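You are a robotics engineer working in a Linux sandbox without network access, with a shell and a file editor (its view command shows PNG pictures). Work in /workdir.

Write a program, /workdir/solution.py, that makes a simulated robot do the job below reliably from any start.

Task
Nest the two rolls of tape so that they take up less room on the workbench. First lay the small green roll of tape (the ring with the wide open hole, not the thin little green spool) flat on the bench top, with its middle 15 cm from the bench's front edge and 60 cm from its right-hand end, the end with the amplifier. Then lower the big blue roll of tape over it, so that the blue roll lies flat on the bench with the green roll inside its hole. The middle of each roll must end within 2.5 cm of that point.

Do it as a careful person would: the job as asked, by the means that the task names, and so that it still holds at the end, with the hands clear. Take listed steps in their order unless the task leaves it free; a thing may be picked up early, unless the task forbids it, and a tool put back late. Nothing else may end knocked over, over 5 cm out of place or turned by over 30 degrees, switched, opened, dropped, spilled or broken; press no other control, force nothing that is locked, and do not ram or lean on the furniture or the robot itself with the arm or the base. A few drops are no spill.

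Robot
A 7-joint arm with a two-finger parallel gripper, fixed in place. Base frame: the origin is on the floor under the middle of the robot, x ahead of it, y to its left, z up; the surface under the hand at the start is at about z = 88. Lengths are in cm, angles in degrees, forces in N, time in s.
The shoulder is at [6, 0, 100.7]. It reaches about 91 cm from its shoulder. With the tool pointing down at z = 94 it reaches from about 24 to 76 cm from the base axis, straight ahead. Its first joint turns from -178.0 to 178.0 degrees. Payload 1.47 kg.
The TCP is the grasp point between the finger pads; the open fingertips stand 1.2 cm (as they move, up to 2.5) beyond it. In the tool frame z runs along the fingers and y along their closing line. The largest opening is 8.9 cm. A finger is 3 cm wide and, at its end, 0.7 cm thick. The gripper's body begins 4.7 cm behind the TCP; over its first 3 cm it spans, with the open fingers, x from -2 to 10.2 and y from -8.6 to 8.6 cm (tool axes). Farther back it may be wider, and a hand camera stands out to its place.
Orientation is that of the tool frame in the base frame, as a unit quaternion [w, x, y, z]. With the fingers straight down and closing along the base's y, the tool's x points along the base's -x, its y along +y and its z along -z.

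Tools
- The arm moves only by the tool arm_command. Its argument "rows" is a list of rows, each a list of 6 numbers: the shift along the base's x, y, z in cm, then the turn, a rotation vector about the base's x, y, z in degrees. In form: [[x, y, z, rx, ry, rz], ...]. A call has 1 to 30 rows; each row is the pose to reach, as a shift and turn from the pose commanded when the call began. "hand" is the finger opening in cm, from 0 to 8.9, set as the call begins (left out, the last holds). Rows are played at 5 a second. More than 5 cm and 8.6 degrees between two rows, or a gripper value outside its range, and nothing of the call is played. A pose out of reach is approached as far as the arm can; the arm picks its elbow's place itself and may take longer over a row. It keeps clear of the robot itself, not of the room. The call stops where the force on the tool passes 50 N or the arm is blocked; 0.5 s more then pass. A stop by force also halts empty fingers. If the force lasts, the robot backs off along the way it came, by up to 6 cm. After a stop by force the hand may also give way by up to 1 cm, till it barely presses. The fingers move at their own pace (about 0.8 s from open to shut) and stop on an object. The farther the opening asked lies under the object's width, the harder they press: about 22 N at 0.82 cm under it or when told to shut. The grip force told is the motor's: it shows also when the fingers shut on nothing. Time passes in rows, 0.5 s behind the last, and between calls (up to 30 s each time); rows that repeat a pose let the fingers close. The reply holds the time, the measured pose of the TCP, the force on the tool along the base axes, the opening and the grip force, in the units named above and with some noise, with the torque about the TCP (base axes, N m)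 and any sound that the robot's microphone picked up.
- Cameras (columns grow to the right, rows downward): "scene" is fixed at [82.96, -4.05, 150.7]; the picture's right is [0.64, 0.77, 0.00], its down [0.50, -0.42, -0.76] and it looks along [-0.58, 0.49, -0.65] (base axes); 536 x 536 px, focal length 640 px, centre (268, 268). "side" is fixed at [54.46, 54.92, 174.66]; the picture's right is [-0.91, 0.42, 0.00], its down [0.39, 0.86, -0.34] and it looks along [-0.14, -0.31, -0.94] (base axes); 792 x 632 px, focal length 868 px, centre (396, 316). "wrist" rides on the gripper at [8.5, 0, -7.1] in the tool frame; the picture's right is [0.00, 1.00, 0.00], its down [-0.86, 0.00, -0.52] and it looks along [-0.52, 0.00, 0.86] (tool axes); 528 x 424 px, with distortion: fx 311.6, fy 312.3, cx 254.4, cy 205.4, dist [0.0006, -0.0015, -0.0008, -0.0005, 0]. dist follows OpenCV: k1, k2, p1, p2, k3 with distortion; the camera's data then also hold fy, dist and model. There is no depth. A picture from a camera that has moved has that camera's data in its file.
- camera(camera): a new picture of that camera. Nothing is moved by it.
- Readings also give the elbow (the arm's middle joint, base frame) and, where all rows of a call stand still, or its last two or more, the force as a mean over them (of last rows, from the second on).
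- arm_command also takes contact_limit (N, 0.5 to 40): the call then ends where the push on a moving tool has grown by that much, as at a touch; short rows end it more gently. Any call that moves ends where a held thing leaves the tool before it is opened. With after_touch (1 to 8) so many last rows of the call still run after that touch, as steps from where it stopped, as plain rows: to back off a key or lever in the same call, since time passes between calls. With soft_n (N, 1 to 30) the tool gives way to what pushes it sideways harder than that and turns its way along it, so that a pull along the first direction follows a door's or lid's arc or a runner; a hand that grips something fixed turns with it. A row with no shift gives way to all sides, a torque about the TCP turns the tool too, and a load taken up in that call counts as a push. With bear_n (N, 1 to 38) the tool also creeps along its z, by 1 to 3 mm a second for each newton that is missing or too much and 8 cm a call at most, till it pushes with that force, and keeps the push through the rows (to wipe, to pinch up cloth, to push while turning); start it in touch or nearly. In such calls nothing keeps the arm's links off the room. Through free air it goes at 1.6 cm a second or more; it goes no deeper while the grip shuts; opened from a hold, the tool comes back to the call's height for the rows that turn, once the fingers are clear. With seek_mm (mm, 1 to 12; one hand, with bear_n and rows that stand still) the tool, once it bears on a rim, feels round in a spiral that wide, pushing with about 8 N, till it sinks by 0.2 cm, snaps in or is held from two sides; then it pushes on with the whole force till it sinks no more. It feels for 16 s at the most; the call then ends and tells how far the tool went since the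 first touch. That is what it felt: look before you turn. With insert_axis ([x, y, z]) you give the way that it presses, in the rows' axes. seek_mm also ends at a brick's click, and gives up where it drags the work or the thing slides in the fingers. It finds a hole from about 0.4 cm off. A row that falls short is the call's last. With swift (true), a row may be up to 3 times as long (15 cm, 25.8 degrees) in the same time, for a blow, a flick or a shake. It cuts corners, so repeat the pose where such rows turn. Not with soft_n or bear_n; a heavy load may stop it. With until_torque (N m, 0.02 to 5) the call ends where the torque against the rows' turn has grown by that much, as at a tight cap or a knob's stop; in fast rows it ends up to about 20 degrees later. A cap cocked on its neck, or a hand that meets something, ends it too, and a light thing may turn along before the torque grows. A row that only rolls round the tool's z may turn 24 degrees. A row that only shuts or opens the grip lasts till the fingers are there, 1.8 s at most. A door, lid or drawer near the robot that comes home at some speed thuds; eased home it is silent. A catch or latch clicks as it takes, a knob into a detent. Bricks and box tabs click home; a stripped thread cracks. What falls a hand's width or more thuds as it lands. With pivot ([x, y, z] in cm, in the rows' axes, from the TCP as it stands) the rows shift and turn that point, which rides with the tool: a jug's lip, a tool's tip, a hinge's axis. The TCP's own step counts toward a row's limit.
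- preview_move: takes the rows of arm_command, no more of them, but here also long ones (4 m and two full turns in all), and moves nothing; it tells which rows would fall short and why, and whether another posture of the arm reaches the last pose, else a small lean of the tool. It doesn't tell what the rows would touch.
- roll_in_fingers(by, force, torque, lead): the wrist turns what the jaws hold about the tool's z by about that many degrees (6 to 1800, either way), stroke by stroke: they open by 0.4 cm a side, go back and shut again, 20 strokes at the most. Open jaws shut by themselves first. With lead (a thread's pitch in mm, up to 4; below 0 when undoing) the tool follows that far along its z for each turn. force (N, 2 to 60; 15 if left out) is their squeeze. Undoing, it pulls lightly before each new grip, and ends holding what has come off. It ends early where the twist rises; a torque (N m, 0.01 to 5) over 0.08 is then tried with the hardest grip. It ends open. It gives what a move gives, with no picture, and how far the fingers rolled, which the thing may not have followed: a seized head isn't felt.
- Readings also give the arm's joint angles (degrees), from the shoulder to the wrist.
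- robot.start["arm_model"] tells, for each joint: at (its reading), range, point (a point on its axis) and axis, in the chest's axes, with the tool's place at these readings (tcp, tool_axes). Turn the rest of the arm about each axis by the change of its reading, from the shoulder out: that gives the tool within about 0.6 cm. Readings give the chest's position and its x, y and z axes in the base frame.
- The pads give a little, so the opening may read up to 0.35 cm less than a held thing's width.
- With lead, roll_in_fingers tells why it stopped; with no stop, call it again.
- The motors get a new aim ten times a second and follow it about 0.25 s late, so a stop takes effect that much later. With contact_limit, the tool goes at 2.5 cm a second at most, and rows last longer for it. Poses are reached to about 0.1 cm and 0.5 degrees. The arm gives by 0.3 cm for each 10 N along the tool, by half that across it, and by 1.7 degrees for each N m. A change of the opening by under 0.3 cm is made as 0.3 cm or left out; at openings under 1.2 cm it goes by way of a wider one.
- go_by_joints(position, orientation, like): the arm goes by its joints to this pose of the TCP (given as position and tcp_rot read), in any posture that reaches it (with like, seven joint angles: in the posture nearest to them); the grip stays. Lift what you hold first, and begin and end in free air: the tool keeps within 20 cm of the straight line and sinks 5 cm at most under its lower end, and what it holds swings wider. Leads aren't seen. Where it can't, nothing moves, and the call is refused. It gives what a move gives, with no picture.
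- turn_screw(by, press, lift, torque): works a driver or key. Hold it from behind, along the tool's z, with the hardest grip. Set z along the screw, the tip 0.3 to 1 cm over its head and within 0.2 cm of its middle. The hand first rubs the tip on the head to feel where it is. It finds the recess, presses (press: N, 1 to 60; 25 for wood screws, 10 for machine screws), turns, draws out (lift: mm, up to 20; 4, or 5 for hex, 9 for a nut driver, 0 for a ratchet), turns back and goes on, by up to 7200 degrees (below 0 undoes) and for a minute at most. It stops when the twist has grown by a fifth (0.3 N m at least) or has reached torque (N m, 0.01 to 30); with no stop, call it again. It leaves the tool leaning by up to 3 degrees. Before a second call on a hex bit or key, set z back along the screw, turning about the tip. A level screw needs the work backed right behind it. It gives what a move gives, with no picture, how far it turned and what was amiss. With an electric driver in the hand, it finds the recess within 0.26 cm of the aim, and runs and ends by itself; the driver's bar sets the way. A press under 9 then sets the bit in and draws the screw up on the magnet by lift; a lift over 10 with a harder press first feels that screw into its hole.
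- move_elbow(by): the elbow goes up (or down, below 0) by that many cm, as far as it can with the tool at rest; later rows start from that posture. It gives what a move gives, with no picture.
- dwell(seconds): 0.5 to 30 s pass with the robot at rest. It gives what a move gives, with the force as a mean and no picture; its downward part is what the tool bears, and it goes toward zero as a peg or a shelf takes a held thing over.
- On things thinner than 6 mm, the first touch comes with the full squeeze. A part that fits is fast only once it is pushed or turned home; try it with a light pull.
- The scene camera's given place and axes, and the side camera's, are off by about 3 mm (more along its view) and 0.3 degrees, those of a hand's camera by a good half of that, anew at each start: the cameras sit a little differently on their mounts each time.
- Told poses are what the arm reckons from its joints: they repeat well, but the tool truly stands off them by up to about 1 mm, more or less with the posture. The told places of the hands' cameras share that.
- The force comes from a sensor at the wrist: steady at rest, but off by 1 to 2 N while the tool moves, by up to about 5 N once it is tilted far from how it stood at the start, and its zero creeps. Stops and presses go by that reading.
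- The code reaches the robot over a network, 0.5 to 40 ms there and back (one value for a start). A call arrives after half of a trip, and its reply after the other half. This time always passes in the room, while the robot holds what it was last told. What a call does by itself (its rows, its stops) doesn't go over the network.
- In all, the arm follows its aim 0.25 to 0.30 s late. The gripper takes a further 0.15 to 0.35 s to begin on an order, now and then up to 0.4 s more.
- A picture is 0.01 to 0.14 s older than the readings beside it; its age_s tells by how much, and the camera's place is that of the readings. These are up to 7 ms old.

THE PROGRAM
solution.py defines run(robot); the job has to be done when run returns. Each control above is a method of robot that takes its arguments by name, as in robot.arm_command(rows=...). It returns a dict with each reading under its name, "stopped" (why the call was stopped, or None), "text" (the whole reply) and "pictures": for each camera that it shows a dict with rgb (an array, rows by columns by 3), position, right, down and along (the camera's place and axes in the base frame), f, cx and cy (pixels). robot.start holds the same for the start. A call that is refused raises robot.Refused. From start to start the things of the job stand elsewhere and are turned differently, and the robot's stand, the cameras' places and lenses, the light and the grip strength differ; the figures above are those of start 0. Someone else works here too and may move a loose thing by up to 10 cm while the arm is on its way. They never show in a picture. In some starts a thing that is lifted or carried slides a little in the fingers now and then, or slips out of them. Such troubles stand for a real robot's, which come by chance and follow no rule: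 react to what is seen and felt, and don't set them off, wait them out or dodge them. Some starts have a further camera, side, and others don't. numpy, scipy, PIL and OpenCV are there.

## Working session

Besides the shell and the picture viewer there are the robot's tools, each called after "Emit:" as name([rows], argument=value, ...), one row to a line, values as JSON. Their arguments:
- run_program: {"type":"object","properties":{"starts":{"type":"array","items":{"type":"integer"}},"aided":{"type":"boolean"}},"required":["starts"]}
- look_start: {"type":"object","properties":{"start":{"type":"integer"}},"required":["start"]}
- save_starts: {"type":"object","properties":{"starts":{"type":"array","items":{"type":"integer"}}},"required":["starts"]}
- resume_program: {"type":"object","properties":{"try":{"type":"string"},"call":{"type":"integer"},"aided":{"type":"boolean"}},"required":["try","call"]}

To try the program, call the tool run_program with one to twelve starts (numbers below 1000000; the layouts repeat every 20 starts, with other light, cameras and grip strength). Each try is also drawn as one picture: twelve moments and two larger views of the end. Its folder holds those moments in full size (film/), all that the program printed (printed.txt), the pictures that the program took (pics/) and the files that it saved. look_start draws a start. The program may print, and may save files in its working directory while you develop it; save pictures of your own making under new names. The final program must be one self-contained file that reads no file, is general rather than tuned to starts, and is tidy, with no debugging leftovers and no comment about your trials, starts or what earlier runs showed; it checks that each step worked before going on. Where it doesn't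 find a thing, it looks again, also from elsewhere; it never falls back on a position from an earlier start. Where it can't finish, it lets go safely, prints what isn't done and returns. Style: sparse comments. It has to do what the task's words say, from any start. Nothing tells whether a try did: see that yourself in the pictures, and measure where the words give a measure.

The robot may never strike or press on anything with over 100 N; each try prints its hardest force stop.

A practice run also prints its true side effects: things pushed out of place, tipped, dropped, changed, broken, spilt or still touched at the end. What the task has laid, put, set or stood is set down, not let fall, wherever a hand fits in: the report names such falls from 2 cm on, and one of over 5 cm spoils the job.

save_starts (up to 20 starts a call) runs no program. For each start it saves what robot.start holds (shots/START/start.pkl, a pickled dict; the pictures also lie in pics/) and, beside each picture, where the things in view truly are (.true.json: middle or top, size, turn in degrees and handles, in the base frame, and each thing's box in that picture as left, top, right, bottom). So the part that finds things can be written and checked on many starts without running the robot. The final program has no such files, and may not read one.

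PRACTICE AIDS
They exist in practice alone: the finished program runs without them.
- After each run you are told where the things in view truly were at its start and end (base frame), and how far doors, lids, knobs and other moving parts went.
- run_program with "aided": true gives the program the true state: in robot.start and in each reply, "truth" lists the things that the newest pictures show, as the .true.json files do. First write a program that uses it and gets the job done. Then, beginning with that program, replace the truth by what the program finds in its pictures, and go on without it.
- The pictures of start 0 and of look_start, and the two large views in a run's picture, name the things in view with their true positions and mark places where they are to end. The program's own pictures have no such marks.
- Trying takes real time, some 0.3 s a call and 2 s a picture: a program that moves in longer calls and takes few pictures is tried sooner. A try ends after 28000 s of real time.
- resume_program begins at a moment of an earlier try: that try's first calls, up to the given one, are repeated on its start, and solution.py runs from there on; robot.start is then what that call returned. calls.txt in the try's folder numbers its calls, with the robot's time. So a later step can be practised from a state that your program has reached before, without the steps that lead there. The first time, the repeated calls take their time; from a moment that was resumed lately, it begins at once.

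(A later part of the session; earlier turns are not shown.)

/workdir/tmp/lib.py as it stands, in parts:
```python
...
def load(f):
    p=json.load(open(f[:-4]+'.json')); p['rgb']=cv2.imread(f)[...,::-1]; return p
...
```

```bash
cd /workdir && md5sum solution.py && ls runs | tail -20 && cat runs/018_start1036/printed.txt && cat runs/018_start1036/calls.txt | cut -c1-220
```

```text
b5a55085fcc5a5001ae886ef0fcb3932  solution.py
017_start24
017_start25
017_start26
017_start27
017_start28
017_start29
017_start30
017_start31
018_start1032
018_start1033
018_start1034
018_start1035
018_start1036
018_start1037
018_start1038
018_start1039
018_start1040
018_start1041
018_start1042
018_start1043
The blue roll isn't in the fingers; looking for it again.
The green roll lies inside the blue one at the goal.
1 2.2 s go_by_joints
2 2.2 s camera
3 6.4 s arm_command
4 11.0 s arm_command
5 11.0 s camera
6 15.8 s arm_command
7 19.6 s arm_command
8 19.6 s camera
9 21.2 s arm_command
10 21.3 s camera
11 22.3 s arm_command
12 22.4 s camera
13 23.8 s arm_command
14 23.8 s camera
15 24.9 s arm_command
16 26.8 s arm_command
17 28.4 s arm_command
18 28.4 s camera
19 29.4 s arm_command
20 31.7 s arm_command
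21 33.1 s arm_command
22 33.1 s camera
23 37.8 s arm_command
24 39.4 s arm_command
25 42.1 s arm_command
26 42.1 s camera
27 44.0 s arm_command
28 45.7 s arm_command
29 47.1 s arm_command
30 48.7 s arm_command
31 50.1 s arm_command
32 51.4 s arm_command
33 51.5 s camera
34 53.8 s arm_command
35 53.8 s camera
36 55.4 s arm_command
37 55.4 s camera
38 56.5 s arm_command
39 58.2 s arm_command
40 59.8 s arm_command
41 59.8 s camera
42 60.8 s arm_command
43 62.4 s arm_command
44 63.8 s arm_command
45 63.8 s camera
46 65.7 s arm_command
47 66.7 s arm_command
48 68.0 s arm_command
49 68.0 s camera
50 70.2 s arm_command
51 70.2 s camera
52 71.3 s arm_command
53 73.0 s arm_command
54 74.6 s arm_command
55 74.6 s camera
56 75.6 s arm_command
57 77.4 s arm_command
58 78.8 s arm_command
59 78.8 s camera
60 81.2 s arm_command
61 81.2 s camera
62 82.3 s arm_command
63 83.7 s arm_command
64 84.8 s arm_command
65 85.8 s arm_command
66 87.1 s arm_command
67 88.4 s arm_command
68 90.0 s arm_command
69 91.2 s arm_command
70 92.6 s arm_command
71 92.6 s camera
```

```bash
cd /workdir && cat solution.py
```

```text
"""Lay the green roll of tape at its place on the bench and lower the blue roll over it."""
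from collections import namedtuple
from contextlib import suppress

import cv2
import numpy as np
from scipy.ndimage import map_coordinates, uniform_filter1d
from scipy.optimize import least_squares
from scipy.spatial.transform import Rotation

FROM_FRONT, FROM_END, TOLERANCE = 15.0, 60.0, 2.5
BENCH_Z = 88.0

# Radii of the tape, of the card core and of the hole; then the height.
Roll = namedtuple("Roll", "name outer core hole height")
GREEN = Roll("green", 3.1, 2.05, 1.7, 1.9)
BLUE = Roll("blue", 5.6, 4.1, 3.8, 2.5)
OTHER = {GREEN: BLUE, BLUE: GREEN}
PLAY = BLUE.hole - GREEN.outer
TOUCHING = BLUE.outer + GREEN.outer
WALL = (BLUE.outer + BLUE.hole) / 2 - 0.15

SHOULDER = np.array([6.0, 0.0, 100.7])
ARM_LENGTH, HAND_LENGTH, WRIST_OFFSET = 64.9, 24.7, 7.6
WIDE, NARROW, NARROWEST = 8.9, 4.4, 3.2     # finger openings
HOVER, CARRY = 8.0, 3.3                     # heights over the bench: the empty hand, a carried roll
NEAR, ROOM = 0.9, 12.5                      # distances between middles: in place, out of the way
MOST_STEPS, MOST_REGRIPS = 16, 4
UP = np.array([0.0, 0.0, 1.0])


class Unfinished(Exception):
    """The job can't be taken further."""


class Lost(Exception):
    """The roll isn't in the fingers."""


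def unit(v):
    return v / np.linalg.norm(v)


def heading(degrees):
    return np.array([np.cos(np.radians(degrees)), np.sin(np.radians(degrees)), 0.0])


def azimuth(v):
    return float(np.degrees(np.arctan2(v[1], v[0])))


def wrap(degrees):
    return (degrees + 180.0) % 360.0 - 180.0


def apart(a, b):
    return float(np.hypot(a[0] - b[0], a[1] - b[1]))


def at_height(point, z):
    return np.array([point[0], point[1], z])


# ---------------------------------------------------------------- pictures

class View:
    """A picture with its camera."""

    def __init__(self, picture):
        self.rgb = np.asarray(picture["rgb"], np.float32)
        self.eye = np.asarray(picture["position"], float)
        self.axes = np.array([picture[k] for k in ("right", "down", "along")], float)
        self.focal = picture["f"], picture.get("fy", picture["f"])
        self.centre = picture["cx"], picture["cy"]
        self.dist = picture.get("dist", np.zeros(5))

    def sample(self, image, points):
        """The image's values at points in the room; NaN where they are out of view."""
        local = (points - self.eye) @ self.axes.T
        depth = np.maximum(local[..., 2], 1e-3)
        x, y = (np.clip(local[..., i] / depth, -2, 2) for i in (0, 1))
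        k1, k2, p1, p2, k3 = self.dist
        r = x * x + y * y
        gain = 1 + r * (k1 + r * (k2 + r * k3))
        col = self.focal[0] * (x * gain + 2 * p1 * x * y + p2 * (r + 2 * x * x)) + self.centre[0]
        row = self.focal[1] * (y * gain + p1 * (r + 2 * y * y) + 2 * p2 * x * y) + self.centre[1]
        values = map_coordinates(image, [row, col], order=1, cval=np.nan)
        return np.where(local[..., 2] > 1.0, values, np.nan)

    def onto_plane(self, points, origin, normal):
        """Slide points along their lines of sight onto a plane."""
        rays = points - self.eye
        return self.eye + rays * (((origin - self.eye) @ normal) / (rays @ normal))[..., None]

    def tint(self, roll, strictness=1.0):
        """Where the roll's colour is, and a linear measure of it for placing edges."""
        r, g, b = cv2.split(cv2.GaussianBlur(self.rgb, (0, 0), 0.7))
        if roll is BLUE:
            mask, strength = (b > 1.22 * strictness * r + 4) & (b > 1.1 * strictness * g + 2), b - r
        else:
            mask, strength = (g > 1.11 * strictness * r + 3) & (g > 1.12 * b + 3), g - r
        return mask.astype(np.float32), strength

    def woodiness(self):
        r, _, b = cv2.split(cv2.GaussianBlur(self.rgb, (0, 0), 0.7))
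        return (r - b) / (r + b + 30)


class Sighting:
    """A roll's pose (the middle of its upper face, its axis) and the shares of its edges that fit."""

    def __init__(self, roll, top, axis, core_share, share):
        self.roll, self.top, self.axis = roll, top, axis
        self.core_share, self.share = core_share, share
        self.middle = top - axis * roll.height / 2
        self.bottom = top - axis * roll.height
        self.tilt = float(np.degrees(np.arccos(np.clip(axis[2], -1, 1))))
        self.lowest = self.bottom[2] - roll.outer * np.hypot(*axis[:2])


def ring_candidates(view, roll, mask, near, span):
    """Best matches of the roll's upper face in the level plane through near."""
    cell = 0.2 if span < 30 else 0.4
    half = int((roll.outer + 1.5) / cell)
    radius = np.hypot(*np.mgrid[-half:half + 1, -half:half + 1]) * cell
    face = (radius > roll.core) & (radius < roll.outer)
    hole = radius < roll.core - 0.2
    around = (radius > roll.outer + 0.3) & (radius < roll.outer + 1.5)
    kernel = face / face.sum() - hole / hole.sum() - 0.5 * around / around.sum()
    steps = np.arange(-span - roll.outer, span + roll.outer, cell)
    grid = near + np.stack(np.broadcast_arrays(steps[:, None], steps[None, :], 0.0), -1)
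    plan = np.nan_to_num(view.sample(mask, grid)).astype(np.float32)
    score = cv2.filter2D(plan, -1, kernel.astype(np.float32), borderType=cv2.BORDER_CONSTANT)
    score[np.linalg.norm(grid - near, axis=-1) > span] = 0
    for _ in range(3):
        best = np.unravel_index(score.argmax(), score.shape)
        if score[best] < 0.15:
            return
        yield grid[best]
        score[np.linalg.norm(grid - grid[best], axis=-1) < roll.core] = 0


def spokes(axis, count=90):
    a = unit(np.cross([0.0, 1.0, 0.0], axis))
    turn = np.linspace(0, 2 * np.pi, count, endpoint=False)[:, None]
    return np.cos(turn) * a + np.sin(turn) * np.cross(axis, a)


def rim_points(view, mask, strength, centres, outward, radius, sense, window):
    """Colour edges on spokes near a circle; sense is 1 where the colour lies outside it."""
    steps = np.linspace(-window - 0.3, window + 0.3, 61)
    pitch = steps[1] - steps[0]
    gap = max(2, int(round(0.2 / pitch)))
    lines = centres[:, None] + outward[:, None] * (radius + sense * steps)[None, :, None]
    inside, level = view.sample(mask, lines), view.sample(strength, lines)
    found, which = [], []
    for i in range(len(lines)):
        rises = np.flatnonzero((inside[i, :-1] < 0.5) & (inside[i, 1:] >= 0.5))
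        rises = rises[(rises >= gap) & (rises < len(steps) - gap - 1)]
        if not len(rises):
            continue
        k = rises[np.abs(steps[rises]).argmin()]
        part = level[i, k - gap:k + gap + 2]
        if not part[-1] - part[0] > 12:
            continue
        share = np.clip((part - part[0]) / (part[-1] - part[0]), 0, 1)
        step = steps[k + gap + 1] - np.sum(share[1:] + share[:-1]) / 2 * pitch
        found.append(centres[i] + outward[i] * (radius + sense * step))
        which.append(i)
    return np.reshape(found, (-1, 3)), np.array(which, int)


def fit_ring(view, roll, mask, strength, top, freedom):
    """Fit the core's rim and the outline; freedom is 2 (place), 3 (and height) or 5 (and tilt)."""
    first = np.r_[top, 0.0, 0.0]

    def pose(free):
        p = np.r_[free, first[freedom:]]
        return p[:3], unit(np.array([p[3], p[4], 1.0]))

    def misses(free, points, drops, radii):
        middle, normal = pose(free)
        centres = middle - drops[:, None] * normal
        return np.linalg.norm(view.onto_plane(points, centres, normal) - centres, axis=1) - radii

    free = first[:freedom]
    for window in (1.1, 0.8, 0.5, 0.3, 0.3):
        middle, normal = pose(free)
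        outward = spokes(normal)
        drop = np.where(outward @ (view.eye - middle) > roll.outer, roll.height, 0.0)
        core, _ = rim_points(view, mask, strength, middle + 0 * outward, outward, roll.core, 1, window)
        outline, which = rim_points(view, mask, strength, middle - drop[:, None] * normal, outward,
                                    roll.outer, -1, window)
        if len(core) < 20:
            return None
        data = (np.vstack([core, outline]), np.r_[np.zeros(len(core)), drop[which]],
                np.r_[np.full(len(core), roll.core), np.full(len(outline), roll.outer)])
        free = least_squares(lambda q: np.r_[misses(q, *data), 0.02 * (q - first[:freedom])], free,
                             loss="cauchy", f_scale=window / 6, max_nfev=25).x
    middle, normal = pose(free)
    close = np.abs(misses(free, *data)) < 0.04 + np.linalg.norm(middle - view.eye) / view.focal[0]
    return Sighting(roll, middle, normal, close[:len(core)].sum() / len(outward), close.sum() / (2 * len(outward)))


def find_ring(view, roll, near, span, freedoms=(3, 5), least=0.5, floor=-np.inf):
    """The roll whose upper face lies within span of near and shows that share of its core, or None."""
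    for strictness in (1.0, 1.1, 0.94):
        mask, strength = view.tint(roll, strictness)
        fits = []
        for guess in ring_candidates(view, roll, mask, near, span):
            for freedom in freedoms:
                seen = fit_ring(view, roll, mask, strength, guess, freedom)
                if seen and seen.core_share >= least and abs(seen.top[2] - near[2]) < 5 and seen.lowest > floor:
                    fits.append(seen)
            if any(seen.share > 0.7 for seen in fits):
                break
        if fits:
            return max(fits, key=lambda seen: seen.share - 0.004 * seen.tilt)
    return None


def still_there(view, seen):
    """Whether the roll's upper face lies where it was seen."""
    face = seen.top + spokes(seen.axis) * (seen.roll.core + seen.roll.outer) / 2
    coloured = view.sample(view.tint(seen.roll)[0], face)
    return np.nansum(coloured) > 0.5 * np.isfinite(coloured).sum()


def wood_borders(view, origin, inward, across, along):
    """Points where the bench's wood begins, on lines that run inward."""
    side = np.cross(inward, UP)
    depth = np.arange(*across, 0.1)
    grid = origin + np.arange(*along, 0.5)[:, None, None] * side + depth[None, :, None] * inward
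    wood = view.sample(view.woodiness(), grid)
    colour = np.nan_to_num(np.stack([view.sample(channel, grid) for channel in cv2.split(view.rgb)], -1))
    known = uniform_filter1d(np.isfinite(wood).astype(float), 41, axis=1, mode="constant") > 0.999
    wood = np.nan_to_num(wood)
    mean = uniform_filter1d(wood, 15, axis=1)
    after, before = np.roll(mean, -8, 1), np.roll(mean, 8, 1)
    rise = np.where(known & (before < 0.7 * after), after - before, 0)
    points = []
    for i in np.flatnonzero(rise.max(1) > 0.08):
        k = np.flatnonzero(rise[i] > max(0.08, 0.5 * rise[i].max()))[0]
        k += rise[i, k:k + 15].argmax()
        part = colour[i, k - 8:k + 9]
        if len(part) == 17:
            change = part[-1] - part[0]
            share = np.clip((part - part[0]) @ change / (change @ change + 1), 0, 1)
            points.append(grid[i, k + 8] - inward * 0.1 * np.sum(share[1:] + share[:-1]) / 2)
    return np.reshape(points, (-1, 3))


def straight_edge(points, inward, slack, length):
    """The best supported line whose normal is within slack degrees of inward: normal and points."""
    if len(points) < 2 * length:
        return None
    best = np.zeros(len(points), bool)
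    for turn in np.arange(-slack, slack + 0.1, 0.5):
        offsets = points @ heading(azimuth(inward) + turn)
        together = np.abs(offsets[:, None] - offsets) < 0.35
        row = together[together.sum(1).argmax()]
        if row.sum() > best.sum():
            best = row
    if best.sum() < 2 * length:
        return None
    points = points[best]
    normal = np.r_[np.linalg.svd((points - points.mean(0))[:, :2], full_matrices=False)[2][1], 0.0]
    return normal * np.sign(normal @ inward), points


# ---------------------------------------------------------------- the arm

def tool_axes(yaw, lean=0.0):
    """Fingers down, the camera's side toward yaw; lean swings the fingertips toward that side."""
    x = heading(yaw) * np.cos(np.radians(lean)) + UP * np.sin(np.radians(lean))
    y = heading(yaw - 90)
    return np.column_stack([x, y, np.cross(x, y)])


def bearing(point):
    return azimuth(point - SHOULDER)


def spare_reach(point, yaw=0.0, lean=0.0):
    z = tool_axes(yaw, lean)[:, 2]
    arm = point - HAND_LENGTH * z - SHOULDER
    return ARM_LENGTH - np.hypot(arm @ z, np.linalg.norm(np.cross(arm, z)) - WRIST_OFFSET)


def within_reach(point, yaw=0.0, lean=0.0, spare=0.2):
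    """The point, drawn in toward the robot as far as need be."""
    inward = -heading(bearing(point))
    for _ in range(500):
        if spare_reach(point, yaw, lean) >= spare:
            break
        point = point + 0.1 * inward
    return point


def tip_length(opening, lean=0.0):
    """How far the fingertips stand below the TCP."""
    length = np.interp(opening, [1.8, 3.0, 4.5, 6.2, 7.5, 8.9], [2.51, 2.47, 2.33, 2.05, 1.72, 1.2])
    return length * np.cos(np.radians(lean)) + 1.5 * abs(np.sin(np.radians(lean)))


class Arm:
    def __init__(self, robot):
        self.robot = robot
        self.note(robot.start)

    def note(self, reply):
        w, x, y, z = reply["tcp_rot"]
        self.axes = Rotation.from_quat([x, y, z, w]).as_matrix()
        self.position = np.array(reply["position"], float)
        self.opening, self.squeeze = reply["opening"], reply["grasp_force"]
        self.yaw = azimuth(self.axes[:, 1]) + 90
        self.lean = float(np.degrees(np.arcsin(self.axes[2, 0])))
        self.stopped = reply.get("stopped")

    def move(self, target, yaw=None, lean=None, speed=18.0, offset=np.zeros(3), **options):
        """Take the tool's point at offset straight to target, within the reach; False if stopped."""
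        start, lean0 = self.position + self.axes @ offset, self.lean
        yaw0 = bearing(start) + wrap(self.yaw - bearing(start))
        yaw = yaw0 if yaw is None else bearing(target) + wrap(yaw - bearing(target))
        lean = lean0 if lean is None else lean
        eased = "contact_limit" not in options
        steps = max(np.linalg.norm(target - start) / (speed / 5), np.hypot(yaw - yaw0, lean - lean0) / 6)
        count = int(steps) + 1 + eased
        shares = np.arange(1, count + 1) / count
        if eased:
            shares -= 0.03 * np.sin(2 * np.pi * shares)
        for part in np.array_split(shares, (count + 23) // 24):
            rows = []
            for s in part:
                turn = yaw0 + s * (yaw - yaw0), lean0 + s * (lean - lean0)
                axes = tool_axes(*turn)
                place = within_reach(start + s * (target - start) - axes @ offset, *turn)
                twist = Rotation.from_matrix(axes @ self.axes.T).as_rotvec(degrees=True)
                rows.append(np.r_[place - self.position, twist].tolist())
            self.note(self.robot.arm_command(rows=rows, **options))
            if self.stopped or np.linalg.norm(place - self.position) > 0.8 or abs(wrap(turn[0] - self.yaw)) > 2:
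                return False
        return True
< truncated lines 344-502 >
...n(0) - origin) @ inward)
            end = straight_edge(wood_borders(view, origin, -right, (-80, 10), (1, 25)), -right, 3, 8)
            if end:
                corner = origin + right * np.median((end[1] - origin) @ right)
                self.inward, self.right = inward, right
                self.goal = corner + FROM_FRONT * inward - FROM_END * right
                return
        raise Unfinished("the bench's right-hand end wasn't found")

    # ---- taking a roll

    def plan_grip(self, seen, refused):
        """How to take a roll: the green one across, the blue one by its wall."""
        green, other = seen.roll is GREEN, self.last.get(OTHER[seen.roll])
        if green:
            ways = [(lean, 0, WIDE) for lean in (0, 12, 24, 36)]
        else:
            ways = [(0, side, opening) for side in (-1, 1) for opening in (NARROW, NARROWEST)]
        plans = []
        for turn in range(-50, 150, 10):
            yaw = bearing(seen.middle) + turn
            across, line = heading(yaw), heading(yaw - 90)
            for lean, side, opening in ways:
                point = seen.middle + side * WALL * line
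                corners = [point + s * (opening / 2 + t) * line + w * across
                           for s in (-1, 1) for t in (0, 0.8) for w in (-1.5, 0, 1.5)]
                room = min(apart(c, other.middle) for c in corners) - other.roll.outer if other else 9.0
                cost = abs(wrap(yaw - azimuth(-self.right))) / 90 + (side > 0) + lean / 10 + (opening == NARROWEST)
                cost += 3 * max(0, 0.7 - spare_reach(at_height(point, self.bench + HOVER), yaw, lean))
                cost += 1.5 * max(0, 2.0 - room) + 6 * max(0, 0.4 - room)
                cost += sum(4 * max(0, 1 - abs(wrap(yaw - bad)) / 50) for bad in refused)
                if green and seen.tilt > 8:
                    cost += 8 * abs(line @ unit(at_height(seen.axis, 0)))
                plans.append((cost, Grip(yaw, lean, side, opening, room)))
        return min(plans, key=lambda plan: plan[0])[1]

    def grip_point(self, seen, grip):
        return seen.middle + grip.side * WALL * heading(grip.yaw - 90)

    def reach_round(self, roll):
        """Bring the open fingers down on both sides of a roll until they touch; its sighting and the grip."""
        arm, refused, seen = self.arm, [], self.last[roll]
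        for _ in range(8):
            grip = self.plan_grip(seen, refused)
            hover = at_height(self.grip_point(seen, grip), max(self.bench + HOVER, seen.top[2] + 5.5))
            self.travel(hover, grip.yaw, grip.lean, hand=grip.opening)
            before, seen = seen, self.look(roll, arm.view(), seen.top, 14)
            if seen is None:
                seen, _ = self.locate(roll)
                continue
            if apart(seen.middle, before.middle) > 1.2:
                continue
            tips = tip_length(grip.opening, grip.lean)
            highest = seen.top[2] + roll.outer * np.hypot(*seen.axis[:2])
            arm.move(at_height(self.grip_point(seen, grip), max(highest, self.bench + BLUE.height) + tips + 1.0),
                     grip.yaw, grip.lean)
            touched = arm.feel_down(self.bench + tips + 0.6, speed=2.5) or arm.feel_down(self.bench + tips - 1.8)
            floor = arm.position[2] - tips
            if not still_there(arm.view(), seen):
                continue
            if touched and floor < self.bench + (0.7 if self.felt else 1.4):
                if self.flat(seen):
                    self.bench = min(self.bench, floor) if self.felt else floor
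                    self.level, self.felt = seen.bottom[2], True
                return seen, grip, floor
            # A finger that stands on the other roll may still reach the top of this one's wall.
            if touched and grip.room < 0.4 and seen.top[2] - self.level + self.bench > floor + 0.35:
                return seen, grip, floor
            refused.append(grip.yaw)
        raise Unfinished("the fingers can't get round the %s roll" % roll.name)

    def pick(self, roll):
        """Take a roll and lift it just clear of the other; False if it had better be taken anew."""
        arm = self.arm
        seen, self.grip, floor = self.reach_round(roll)
        width = 2 * roll.outer if roll is GREEN else roll.outer - roll.hole + 0.2
        raised = max(0.0, seen.lowest - self.level)
        tips = max(self.bench + raised + (0.2 if roll is GREEN else 0.6), floor + 0.1)
        point = self.grip_point(seen, self.grip)
        arm.move(at_height(point, tips + tip_length(width, self.grip.lean)), self.grip.yaw, self.grip.lean)
        arm.grip(0)
        if abs(arm.opening - width) > 0.8:
            arm.grip(self.grip.opening)
            raise Lost
        self.held, self.width, self.origin = roll, arm.opening, seen.middle
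        self.note_pose(seen)
        taken = self.offset
        arm.shift(max(CARRY - raised, 1.0) * UP, speed=6)
        self.height = arm.position[2]
        self.check_hold()
        seen = self.in_hand(arm.view())
        askew = seen.tilt > 5 or abs(self.offset[2] - taken[2]) > 0.5 or not seen.share
        self.regrips += askew
        return not askew or self.regrips > MOST_REGRIPS

    # ---- with a roll in the hand

    def note_pose(self, seen):
        arm = self.arm
        self.offset, self.normal = arm.axes.T @ (seen.top - arm.position), arm.axes.T @ seen.axis

    def check_hold(self):
        arm = self.arm
        for _ in range(3):
            steady = abs(arm.opening - self.width) < 0.3 and arm.squeeze > 5
            self.width = arm.opening
            if arm.opening < 1.0 or (steady and "left the tool" not in (arm.stopped or "")):
                break
            arm.grip(0)
        if arm.opening < 1.0:
            self.part_with()
            raise Lost

    def part_with(self):
        """Note that the held roll now lies under where it hung."""
        roll, self.held = self.held, None
        top = at_height(self.arm.position + self.arm.axes @ self.offset, self.level + roll.height)
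        self.last[roll] = Sighting(roll, top, UP, 0, 0)

    def in_hand(self, view):
        """The held roll's pose as the picture shows it, or else as it was last seen in the fingers."""
        arm = self.arm
        top = arm.position + arm.axes @ self.offset
        seen = find_ring(view, self.held, top, 3.5, freedoms=(5,), least=0.35)
        if seen:
            self.note_pose(seen)
        else:
            arm.grip(0)
            self.check_hold()
        return seen or Sighting(self.held, top, arm.axes @ self.normal, 0, 0)

    def detour(self, start, end):
        """Waypoints that lead round the other roll, on the bench and within reach."""
        other = self.last[OTHER[self.held]].middle
        length = apart(start, end)
        if length < 1 or min(apart(start, other), apart(end, other)) < TOUCHING:
            return []
        ahead = at_height(end - start, 0) / length
        aside = np.cross(UP, ahead)
        if not 0 < (other - start) @ ahead < length or abs((other - start) @ aside) > TOUCHING:
            return []
        routes = []
        for side in (-1, 1):
            route = []
            for along in (-3.5, 3.5):
                point = at_height(other + side * (TOUCHING + 0.5) * aside + along * ahead, self.height)
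                from_front = FROM_FRONT + (point - self.goal) @ self.inward
                point += self.inward * max(0.0, self.held.outer + 4.5 - from_front)
                route.append(within_reach(point, spare=0.8))
            way = apart(start, route[0]) + apart(route[1], end)
            routes.append((way - 10 * min(apart(point, other) for point in route), route))
        return min(routes, key=lambda route: route[0])[1]

    def carry(self, target):
        """Carry the held roll level to above target, gripped from the bench's front if by its wall."""
        arm = self.arm
        if self.grip.side:
            yaw = azimuth(self.grip.side * self.right)
        else:
            yaw = bearing(target) + np.clip(wrap(arm.yaw - bearing(target)), -130, 130)
        if arm.position[2] < self.height - 0.3:
            arm.move(at_height(arm.position, self.height), speed=6)
            self.check_hold()
        for point in self.detour(arm.position + arm.axes @ self.offset, target) + [target]:
            z = self.height + (arm.axes @ self.offset)[2]
            arrived = arm.move(at_height(point, z), yaw if point is target or self.grip.side else None,
                               self.grip.lean, speed=10, offset=self.offset)
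            self.check_hold()
            if not arrived:
                return False
        return True

    def resting_height(self, seen):
        """The TCP's height at which the held roll, as just seen, meets the bench."""
        return self.arm.position[2] - (seen.lowest - self.level)

    def sink(self, rest):
        """Lower the held roll until it touches; False if it is seen to have stopped short of the bench."""
        arm = self.arm
        if not arm.feel_down(min(rest + 0.6, arm.position[2] - 0.1), speed=2.5):
            arm.feel_down(self.bench + tip_length(self.width, self.grip.lean) - 0.4)
        self.check_hold()
        if arm.position[2] < rest + 0.9:
            return True
        seen = self.in_hand(arm.view())
        return not seen.share or seen.lowest < self.level + 0.9

    def let_go(self, by):
        arm = self.arm
        self.part_with()
        arm.grip(self.width + by)
        arm.shift(2.5 * UP, speed=4)

    def set_down(self, target):
        """Set the held roll on the bench at target; False, and still held, if something is in the way."""
        arm = self.arm
        if not self.carry(target):
            return False
        seen = self.in_hand(arm.view())
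        rest = self.resting_height(seen)
        if apart(seen.middle, target) > 0.25:
            arm.shift(at_height(target - seen.middle, 0), speed=6)
        if not self.sink(rest):
            return False
        self.let_go(1.3)
        return True

    def put_aside(self):
        """Set the held roll down on the nearest free spot that leaves the goal clear."""
        other = OTHER[self.held]
        here = self.arm.position + self.arm.axes @ self.offset
        taken = [self.seat, self.last[other].middle] + self.hints(other)
        spots = [self.goal + along * self.right for along in range(-50, 21, 5)]
        spots = [s for s in spots if spare_reach(at_height(s, self.bench + HOVER)) > 0.5] + [self.origin]
        for _ in range(4):
            spot = min(spots, key=lambda s: apart(s, here) + 20 * sum(max(0, ROOM - apart(s, t)) for t in taken))
            if self.set_down(spot):
                return
            taken.append(spot)
        raise Unfinished("there is no free spot for the %s roll" % self.held.name)

    def centre_over_green(self):
        """Centre the blue roll's hole over the green roll, seen through it; the blue's pose, or None."""
        arm = self.arm
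        for _ in range(4):
            view = arm.view()
            blue = self.in_hand(view)
            near = at_height(self.last[GREEN].middle, self.level + GREEN.height)
            green = find_ring(view, GREEN, near, 2.5, freedoms=(2,), least=0.25)
            if not green or not blue.share or blue.tilt > 10 or apart(green.middle, self.seat) > NEAR + 0.2:
                return None
            miss = at_height(green.middle - blue.bottom, 0)
            if np.linalg.norm(miss) > 0.12:
                arm.shift(miss, speed=6)
                self.check_hold()
            if np.linalg.norm(miss) < 0.35:
                return blue
        return None

    def lower_over_green(self):
        """Lower the blue roll round the green one and let go; False, and still held, if it won't go."""
        arm = self.arm
        for _ in range(2):
            blue = self.carry(self.last[GREEN].middle) and self.centre_over_green()
            if not blue:
                return False
            rest = self.resting_height(blue)
            # Centred until the fingertips near the green roll's top; then aside, so the inner finger fits.
            met = arm.feel_down(self.bench + GREEN.height + 0.15 + tip_length(self.width), speed=2.5)
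            self.check_hold()
            if met:
                continue
            for step in (PLAY, 0.3):
                arm.shift(step * self.grip.side * arm.axes[:, 1] + (0.3 if met else 0) * UP, speed=3)
                self.check_hold()
                met = not self.sink(rest)
                if not met:
                    self.let_go(0.7)
                    return True
        return False

    # ---- the steps

    def lay_green(self):
        if not (self.pick(GREEN) and self.set_down(self.seat)):
            self.put_aside()

    def lay_blue(self):
        if not (self.pick(BLUE) and self.lower_over_green()):
            self.put_aside()

    def clear_blue(self):
        self.pick(BLUE)
        self.put_aside()

    def work(self):
        self.survey()
        newest = GREEN
        for _ in range(MOST_STEPS):
            green, blue = self.observe(newest)
            gap = apart(green.middle, blue.middle)
            nested = gap < PLAY + 0.5 and self.flat(green) and self.flat(blue)
            if nested and max(apart(seen.middle, self.goal) for seen in (green, blue)) < TOLERANCE - 0.7:
                return
            self.green_laid = self.flat(green) and apart(green.middle, self.seat) < NEAR
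            green_on_top = gap < TOUCHING and self.flat(blue) and not self.flat(green)
            if nested or (gap < TOUCHING and not self.flat(blue)):
                step, newest = self.clear_blue, BLUE
            elif self.green_laid:
                step, newest = self.lay_blue, BLUE
            elif apart(blue.middle, self.seat) < ROOM - 1 and not green_on_top:
                step, newest = self.clear_blue, BLUE
            else:
                step, newest = self.lay_green, GREEN
            try:
                step()
            except Lost:
                print("The %s roll isn't in the fingers; looking for it again." % newest.name)
        raise Unfinished("the tries are used up")

    def give_up(self):
        """Put down what is held and take the hand clear."""
        arm = self.arm
        if self.held:
            arm.feel_down(self.bench + tip_length(arm.opening, arm.lean) - 0.4, speed=2.0)
            arm.grip(arm.opening + 0.8)
        if arm.position[2] < self.bench + 14:
            arm.move(at_height(arm.position, self.bench + 14), speed=6)


def run(robot):
    job = Job(robot)
    try:
        job.work()
        print("The green roll lies inside the blue one at the goal.")
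    except (Unfinished, robot.Refused) as why:
        undone = "" if job.green_laid else "laying the green roll at its place and "
        print("Not done: %slowering the blue roll over the green one (%s)." % (undone, why))
        with suppress(robot.Refused):
            job.give_up()
```

View /workdir/runs/018_start1036/film.png

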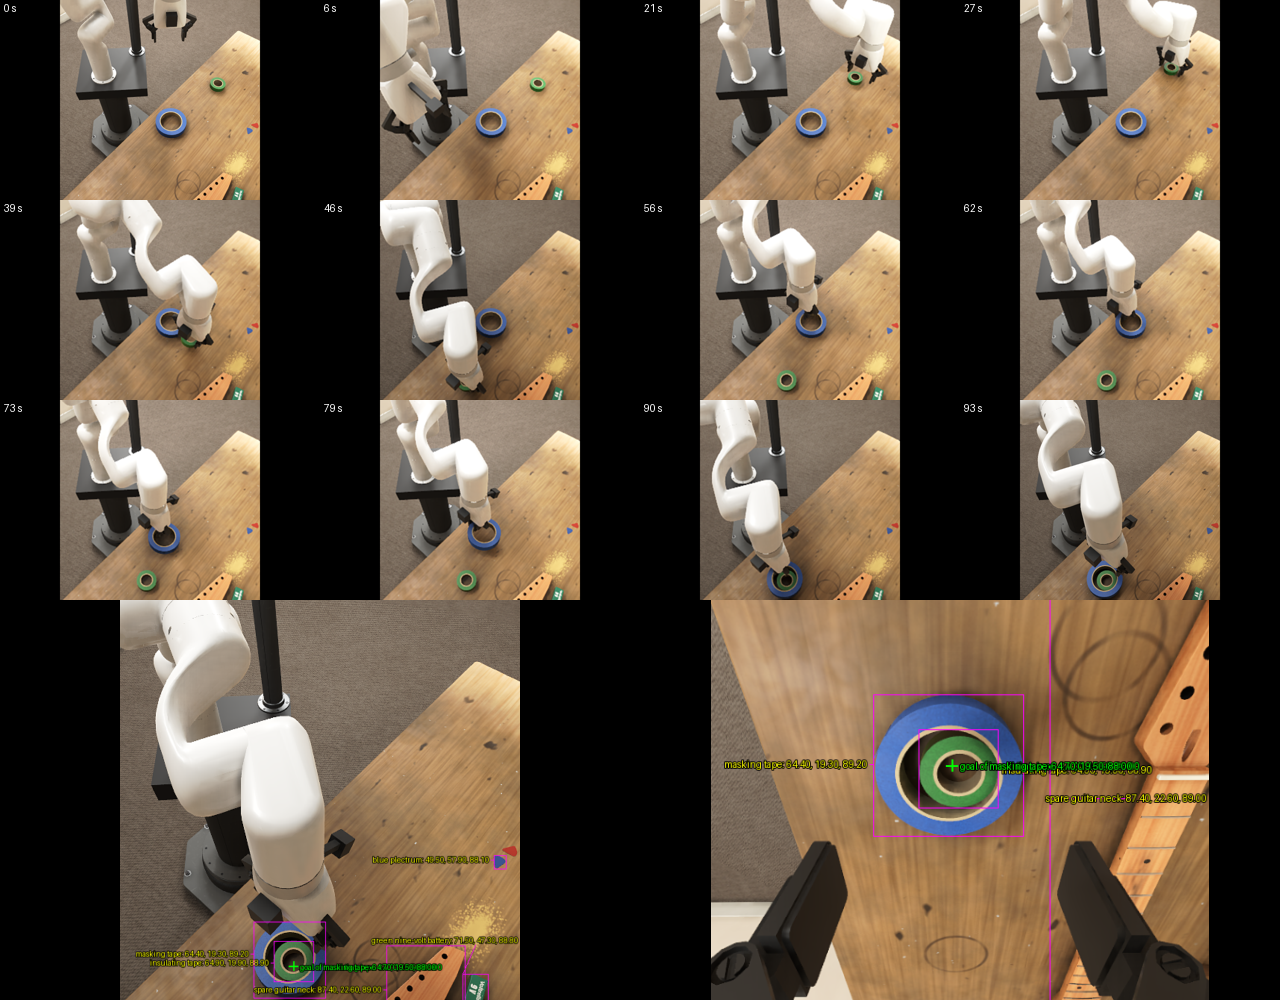

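```bash
cd /workdir && ls runs/018_start1036 runs/018_start1036/pics runs/018_start1036/film; sed -n 340,505p solution.py
```

```text
runs/018_start1036:
calls.txt
film
film.png
pics
printed.txt
solution.py

runs/018_start1036/film:
00_0s.png
01_6s.png
02_21s.png
03_27s.png
04_39s.png
05_46s.png
06_56s.png
07_62s.png
08_73s.png
09_79s.png
10_90s.png
11_93s.png

runs/018_start1036/pics:
000_scene.json
000_scene.png
000_side.json
000_side.png
000_wrist.json
000_wrist.png
002_wrist.json
002_wrist.png
006_wrist.json
006_wrist.png
010_wrist.json
010_wrist.png
013_wrist.json
013_wrist.png
015_wrist.json
015_wrist.png
017_wrist.json
017_wrist.png
022_wrist.json
022_wrist.png
027_wrist.json
027_wrist.png
032_wrist.json
032_wrist.png
041_wrist.json
041_wrist.png
043_wrist.json
043_wrist.png
045_wrist.json
045_wrist.png
050_wrist.json
050_wrist.png
055_wrist.json
055_wrist.png
060_wrist.json
060_wrist.png
062_wrist.json
062_wrist.png
067_wrist.json
067_wrist.png
072_wrist.json
072_wrist.png
074_wrist.json
074_wrist.png
086_wrist.json
086_wrist.png
            self.note(self.robot.arm_command(rows=rows, **options))
            if self.stopped or np.linalg.norm(place - self.position) > 0.8 or abs(wrap(turn[0] - self.yaw)) > 2:
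                return False
        return True

    def shift(self, by, **options):
        return self.move(self.position + by, **options)

    def feel_down(self, z, speed=1.0, limit=2.5):
        """Sink to z at the most; True if something stopped the hand."""
        return not self.move(at_height(self.position, z), speed=speed, contact_limit=limit)

    def grip(self, opening):
        self.note(self.robot.arm_command(rows=[[0.0] * 6] * 2, hand=float(np.clip(opening, 0, WIDE))))

    def swing(self, target, yaw, lean=0.0):
        """Go by the joints to a pose in free air, in the plain posture: elbow up, wrist straight."""
        x, y, z, w = Rotation.from_matrix(tool_axes(yaw, lean)).as_quat().tolist()
        plain = [bearing(target), 15, 0, 75, 0, 80, wrap(bearing(target) - yaw)]
        try:
            self.note(self.robot.go_by_joints(position=target.tolist(), orientation=[w, x, y, z], like=plain))
        except self.robot.Refused:
            return False
        return not self.stopped

    def view(self, camera="wrist"):
        return View(self.robot.camera(camera=camera)["pictures"][camera])


# ---------------------------------------------------------------- the job

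Grip = namedtuple("Grip", "yaw lean side opening room")


class Job:
    def __init__(self, robot):
        self.arm = Arm(robot)
        self.fixed = [name for name in robot.start["pictures"] if name != "wrist"]
        self.bench = BENCH_Z        # the top's height, as felt
        self.level = BENCH_Z        # the same, as the wrist camera sees it from close by
        self.felt = False
        self.goal = self.inward = self.right = None
        self.last = {}              # the newest sighting of each roll
        self.held = None            # the roll in the hand
        self.grip = self.width = None
        self.origin = None          # where it was taken from
        self.offset = None          # the middle of its upper face, in the tool frame
        self.normal = None          # its axis, in the tool frame
        self.height = None          # the TCP's height for carrying it
        self.regrips = 0
        self.green_laid = False

    @property
    def seat(self):
        """The green roll's place: the blue one ends nearer the front, to leave room for a finger."""
        return self.goal + PLAY * self.inward

    # ---- looking

    def travel(self, target, yaw, lean=0.0, **options):
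        """Move the empty hand, clear of what lies on the bench."""
        arm = self.arm
        target = within_reach(target, yaw, lean, 0.5)
        if arm.position[2] < self.bench + HOVER - 1:
            arm.move(at_height(arm.position, self.bench + HOVER), speed=8)
        if arm.move(target, yaw, lean, **options):
            return
        arm.shift(8 * UP)
        high = within_reach(at_height(target, max(target[2], self.bench + 20)), yaw, lean, 3.0)
        if not (arm.swing(high, yaw, lean) and arm.move(target, yaw, lean, **options)):
            raise Unfinished("the arm can't get to where it is needed")

    def lookout(self, point, yaw, height):
        """A place for the TCP from which the wrist camera sees the point."""
        place = at_height(point, self.bench + height) + heading(yaw) * 0.3 * (height - HOVER)
        return within_reach(place, spare=1.5)

    def look(self, roll, view, near, span):
        seen = find_ring(view, roll, at_height(near, self.bench + roll.height), span, floor=self.level - 2)
        if seen:
            self.last[roll] = seen
        return seen

    def hints(self, roll, views=None):
        """Rough places of a roll from the fixed cameras, the surest first."""
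        near = at_height(SHOULDER, self.bench + roll.height)
        found = [find_ring(view, roll, near, 95, freedoms=(2,), least=0.4)
                 for view in views or map(self.arm.view, self.fixed)]
        return [seen.top for seen in sorted(filter(None, found), key=lambda seen: -seen.share)]

    def locate(self, roll):
        """Find a roll with the wrist camera: where it was, where the other cameras see it, or anywhere."""
        yaw = azimuth(-self.right)

        def places():
            if roll in self.last:
                yield self.last[roll].top, yaw, 15
            for hint in self.hints(roll):
                yield hint, yaw, 15
            for turn in (0, -90):
                for along in (0, -20, -40, -60, 20):
                    yield self.goal + along * self.right, yaw + turn, 28

        for point, facing, height in places():
            self.travel(self.lookout(point, facing, height), facing, hand=WIDE)
            view = self.arm.view()
            seen = self.look(roll, view, point, 12 + height)
            if seen:
                return seen, view
        raise Unfinished("the %s roll is nowhere to be seen" % roll.name)

    def observe(self, first):
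        """Fresh sightings of the green and the blue roll."""
        (seen, view), other = self.locate(first), OTHER[first]
        beside = self.look(other, view, seen.top, 25)
        covered = (first is BLUE and other in self.last and not self.flat(seen)
                   and apart(seen.middle, self.last[other].middle) < TOUCHING + 1)
        if not (covered or (beside and beside.share > 0.7)):
            self.locate(other)
        return self.last[GREEN], self.last[BLUE]

    def flat(self, seen):
        return seen.tilt < 7.5 and seen.bottom[2] < self.level + 1.4

    def find_front(self):
        """Look down on the rolls and the bench's edge before them; its inward normal and points on it."""
        arm = self.arm
        views = [View(arm.robot.start["pictures"][name]) for name in self.fixed]
        hints = [hint for roll in (GREEN, BLUE) for hint in self.hints(roll, views)[:1]]
        points = [np.mean(hints, 0)] if hints else []
        for point in points + [SHOULDER + 55 * heading(turn) for turn in (45, 15, 75, -15, -45)]:
            yaw = bearing(point) + 85
            place = self.lookout(point, yaw, 30)
            if not arm.swing(place, yaw):
                self.travel(place, yaw)
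            view = arm.view()
            rolls = [self.look(roll, view, point, 45) for roll in (GREEN, BLUE)]
            heights = [seen.bottom[2] for seen in rolls if seen and seen.tilt < 8 and seen.share > 0.7]
            if heights and min(abs(height - self.bench) for height in heights) > 1.5:
                self.bench = self.level = float(np.mean(heights))
            inward, origin = heading(bearing(point)), at_height(point, self.bench)
            front = straight_edge(wood_borders(view, origin, inward, (-45, 10), (-30, 30)), inward, 45, 15)
            if front:
                return front
        raise Unfinished("the bench's front edge wasn't found")

    def survey(self):
        """Measure the bench's front edge and right-hand end, and from them the goal."""
        inward, edge = self.find_front()
        for inset, height, lean in ((4, 26, 55), (10, 32, 65), (5, 30, -22), (10, 22, -35)):
            right = np.cross(inward, UP)
            yaw = azimuth(right * lean)
            place = at_height(SHOULDER, self.bench + height)
            place += inward * ((edge.mean(0) - place) @ inward + inset)
            while spare_reach(place + right, yaw, lean) > 2.0:
                place += right
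            self.travel(place, yaw, lean)
            view = self.arm.view()
            origin = at_height(place - inset * inward, self.bench)
            more = wood_borders(view, origin, inward, (-5, 5), (-10, 45))
            inward, edge = straight_edge(np.vstack([edge, more]), inward, 3, 15) or (inward, edge)
            right = np.cross(inward, UP)
            origin += inward * ((edge.mean(0) - origin) @ inward)
            end = straight_edge(wood_borders(view, origin, -right, (-80, 10), (1, 25)), -right, 3, 8)
            if end:
                corner = origin + right * np.median((end[1] - origin) @ right)
```

```bash
cd /workdir && python3 - <<'E'
from PIL import Image, ImageDraw
import json
names=['045','050','055','060','062','067','072','074','086']
im=Image.new('RGB',(528*3,424*3))
for i,n in enumerate(names):
    p=Image.open(f'runs/018_start1036/pics/{n}_wrist.png').convert('RGB')
    j=json.load(open(f'runs/018_start1036/pics/{n}_wrist.json'))
    d=ImageDraw.Draw(p); d.text((5,5),n+' '+str([round(x,1) for x in j['position']]),fill=(255,255,0))
    im.paste(p,((i%3)*528,(i//3)*424))
im.save('tmp/m1036.png')
E
```

```text
(no output)
```

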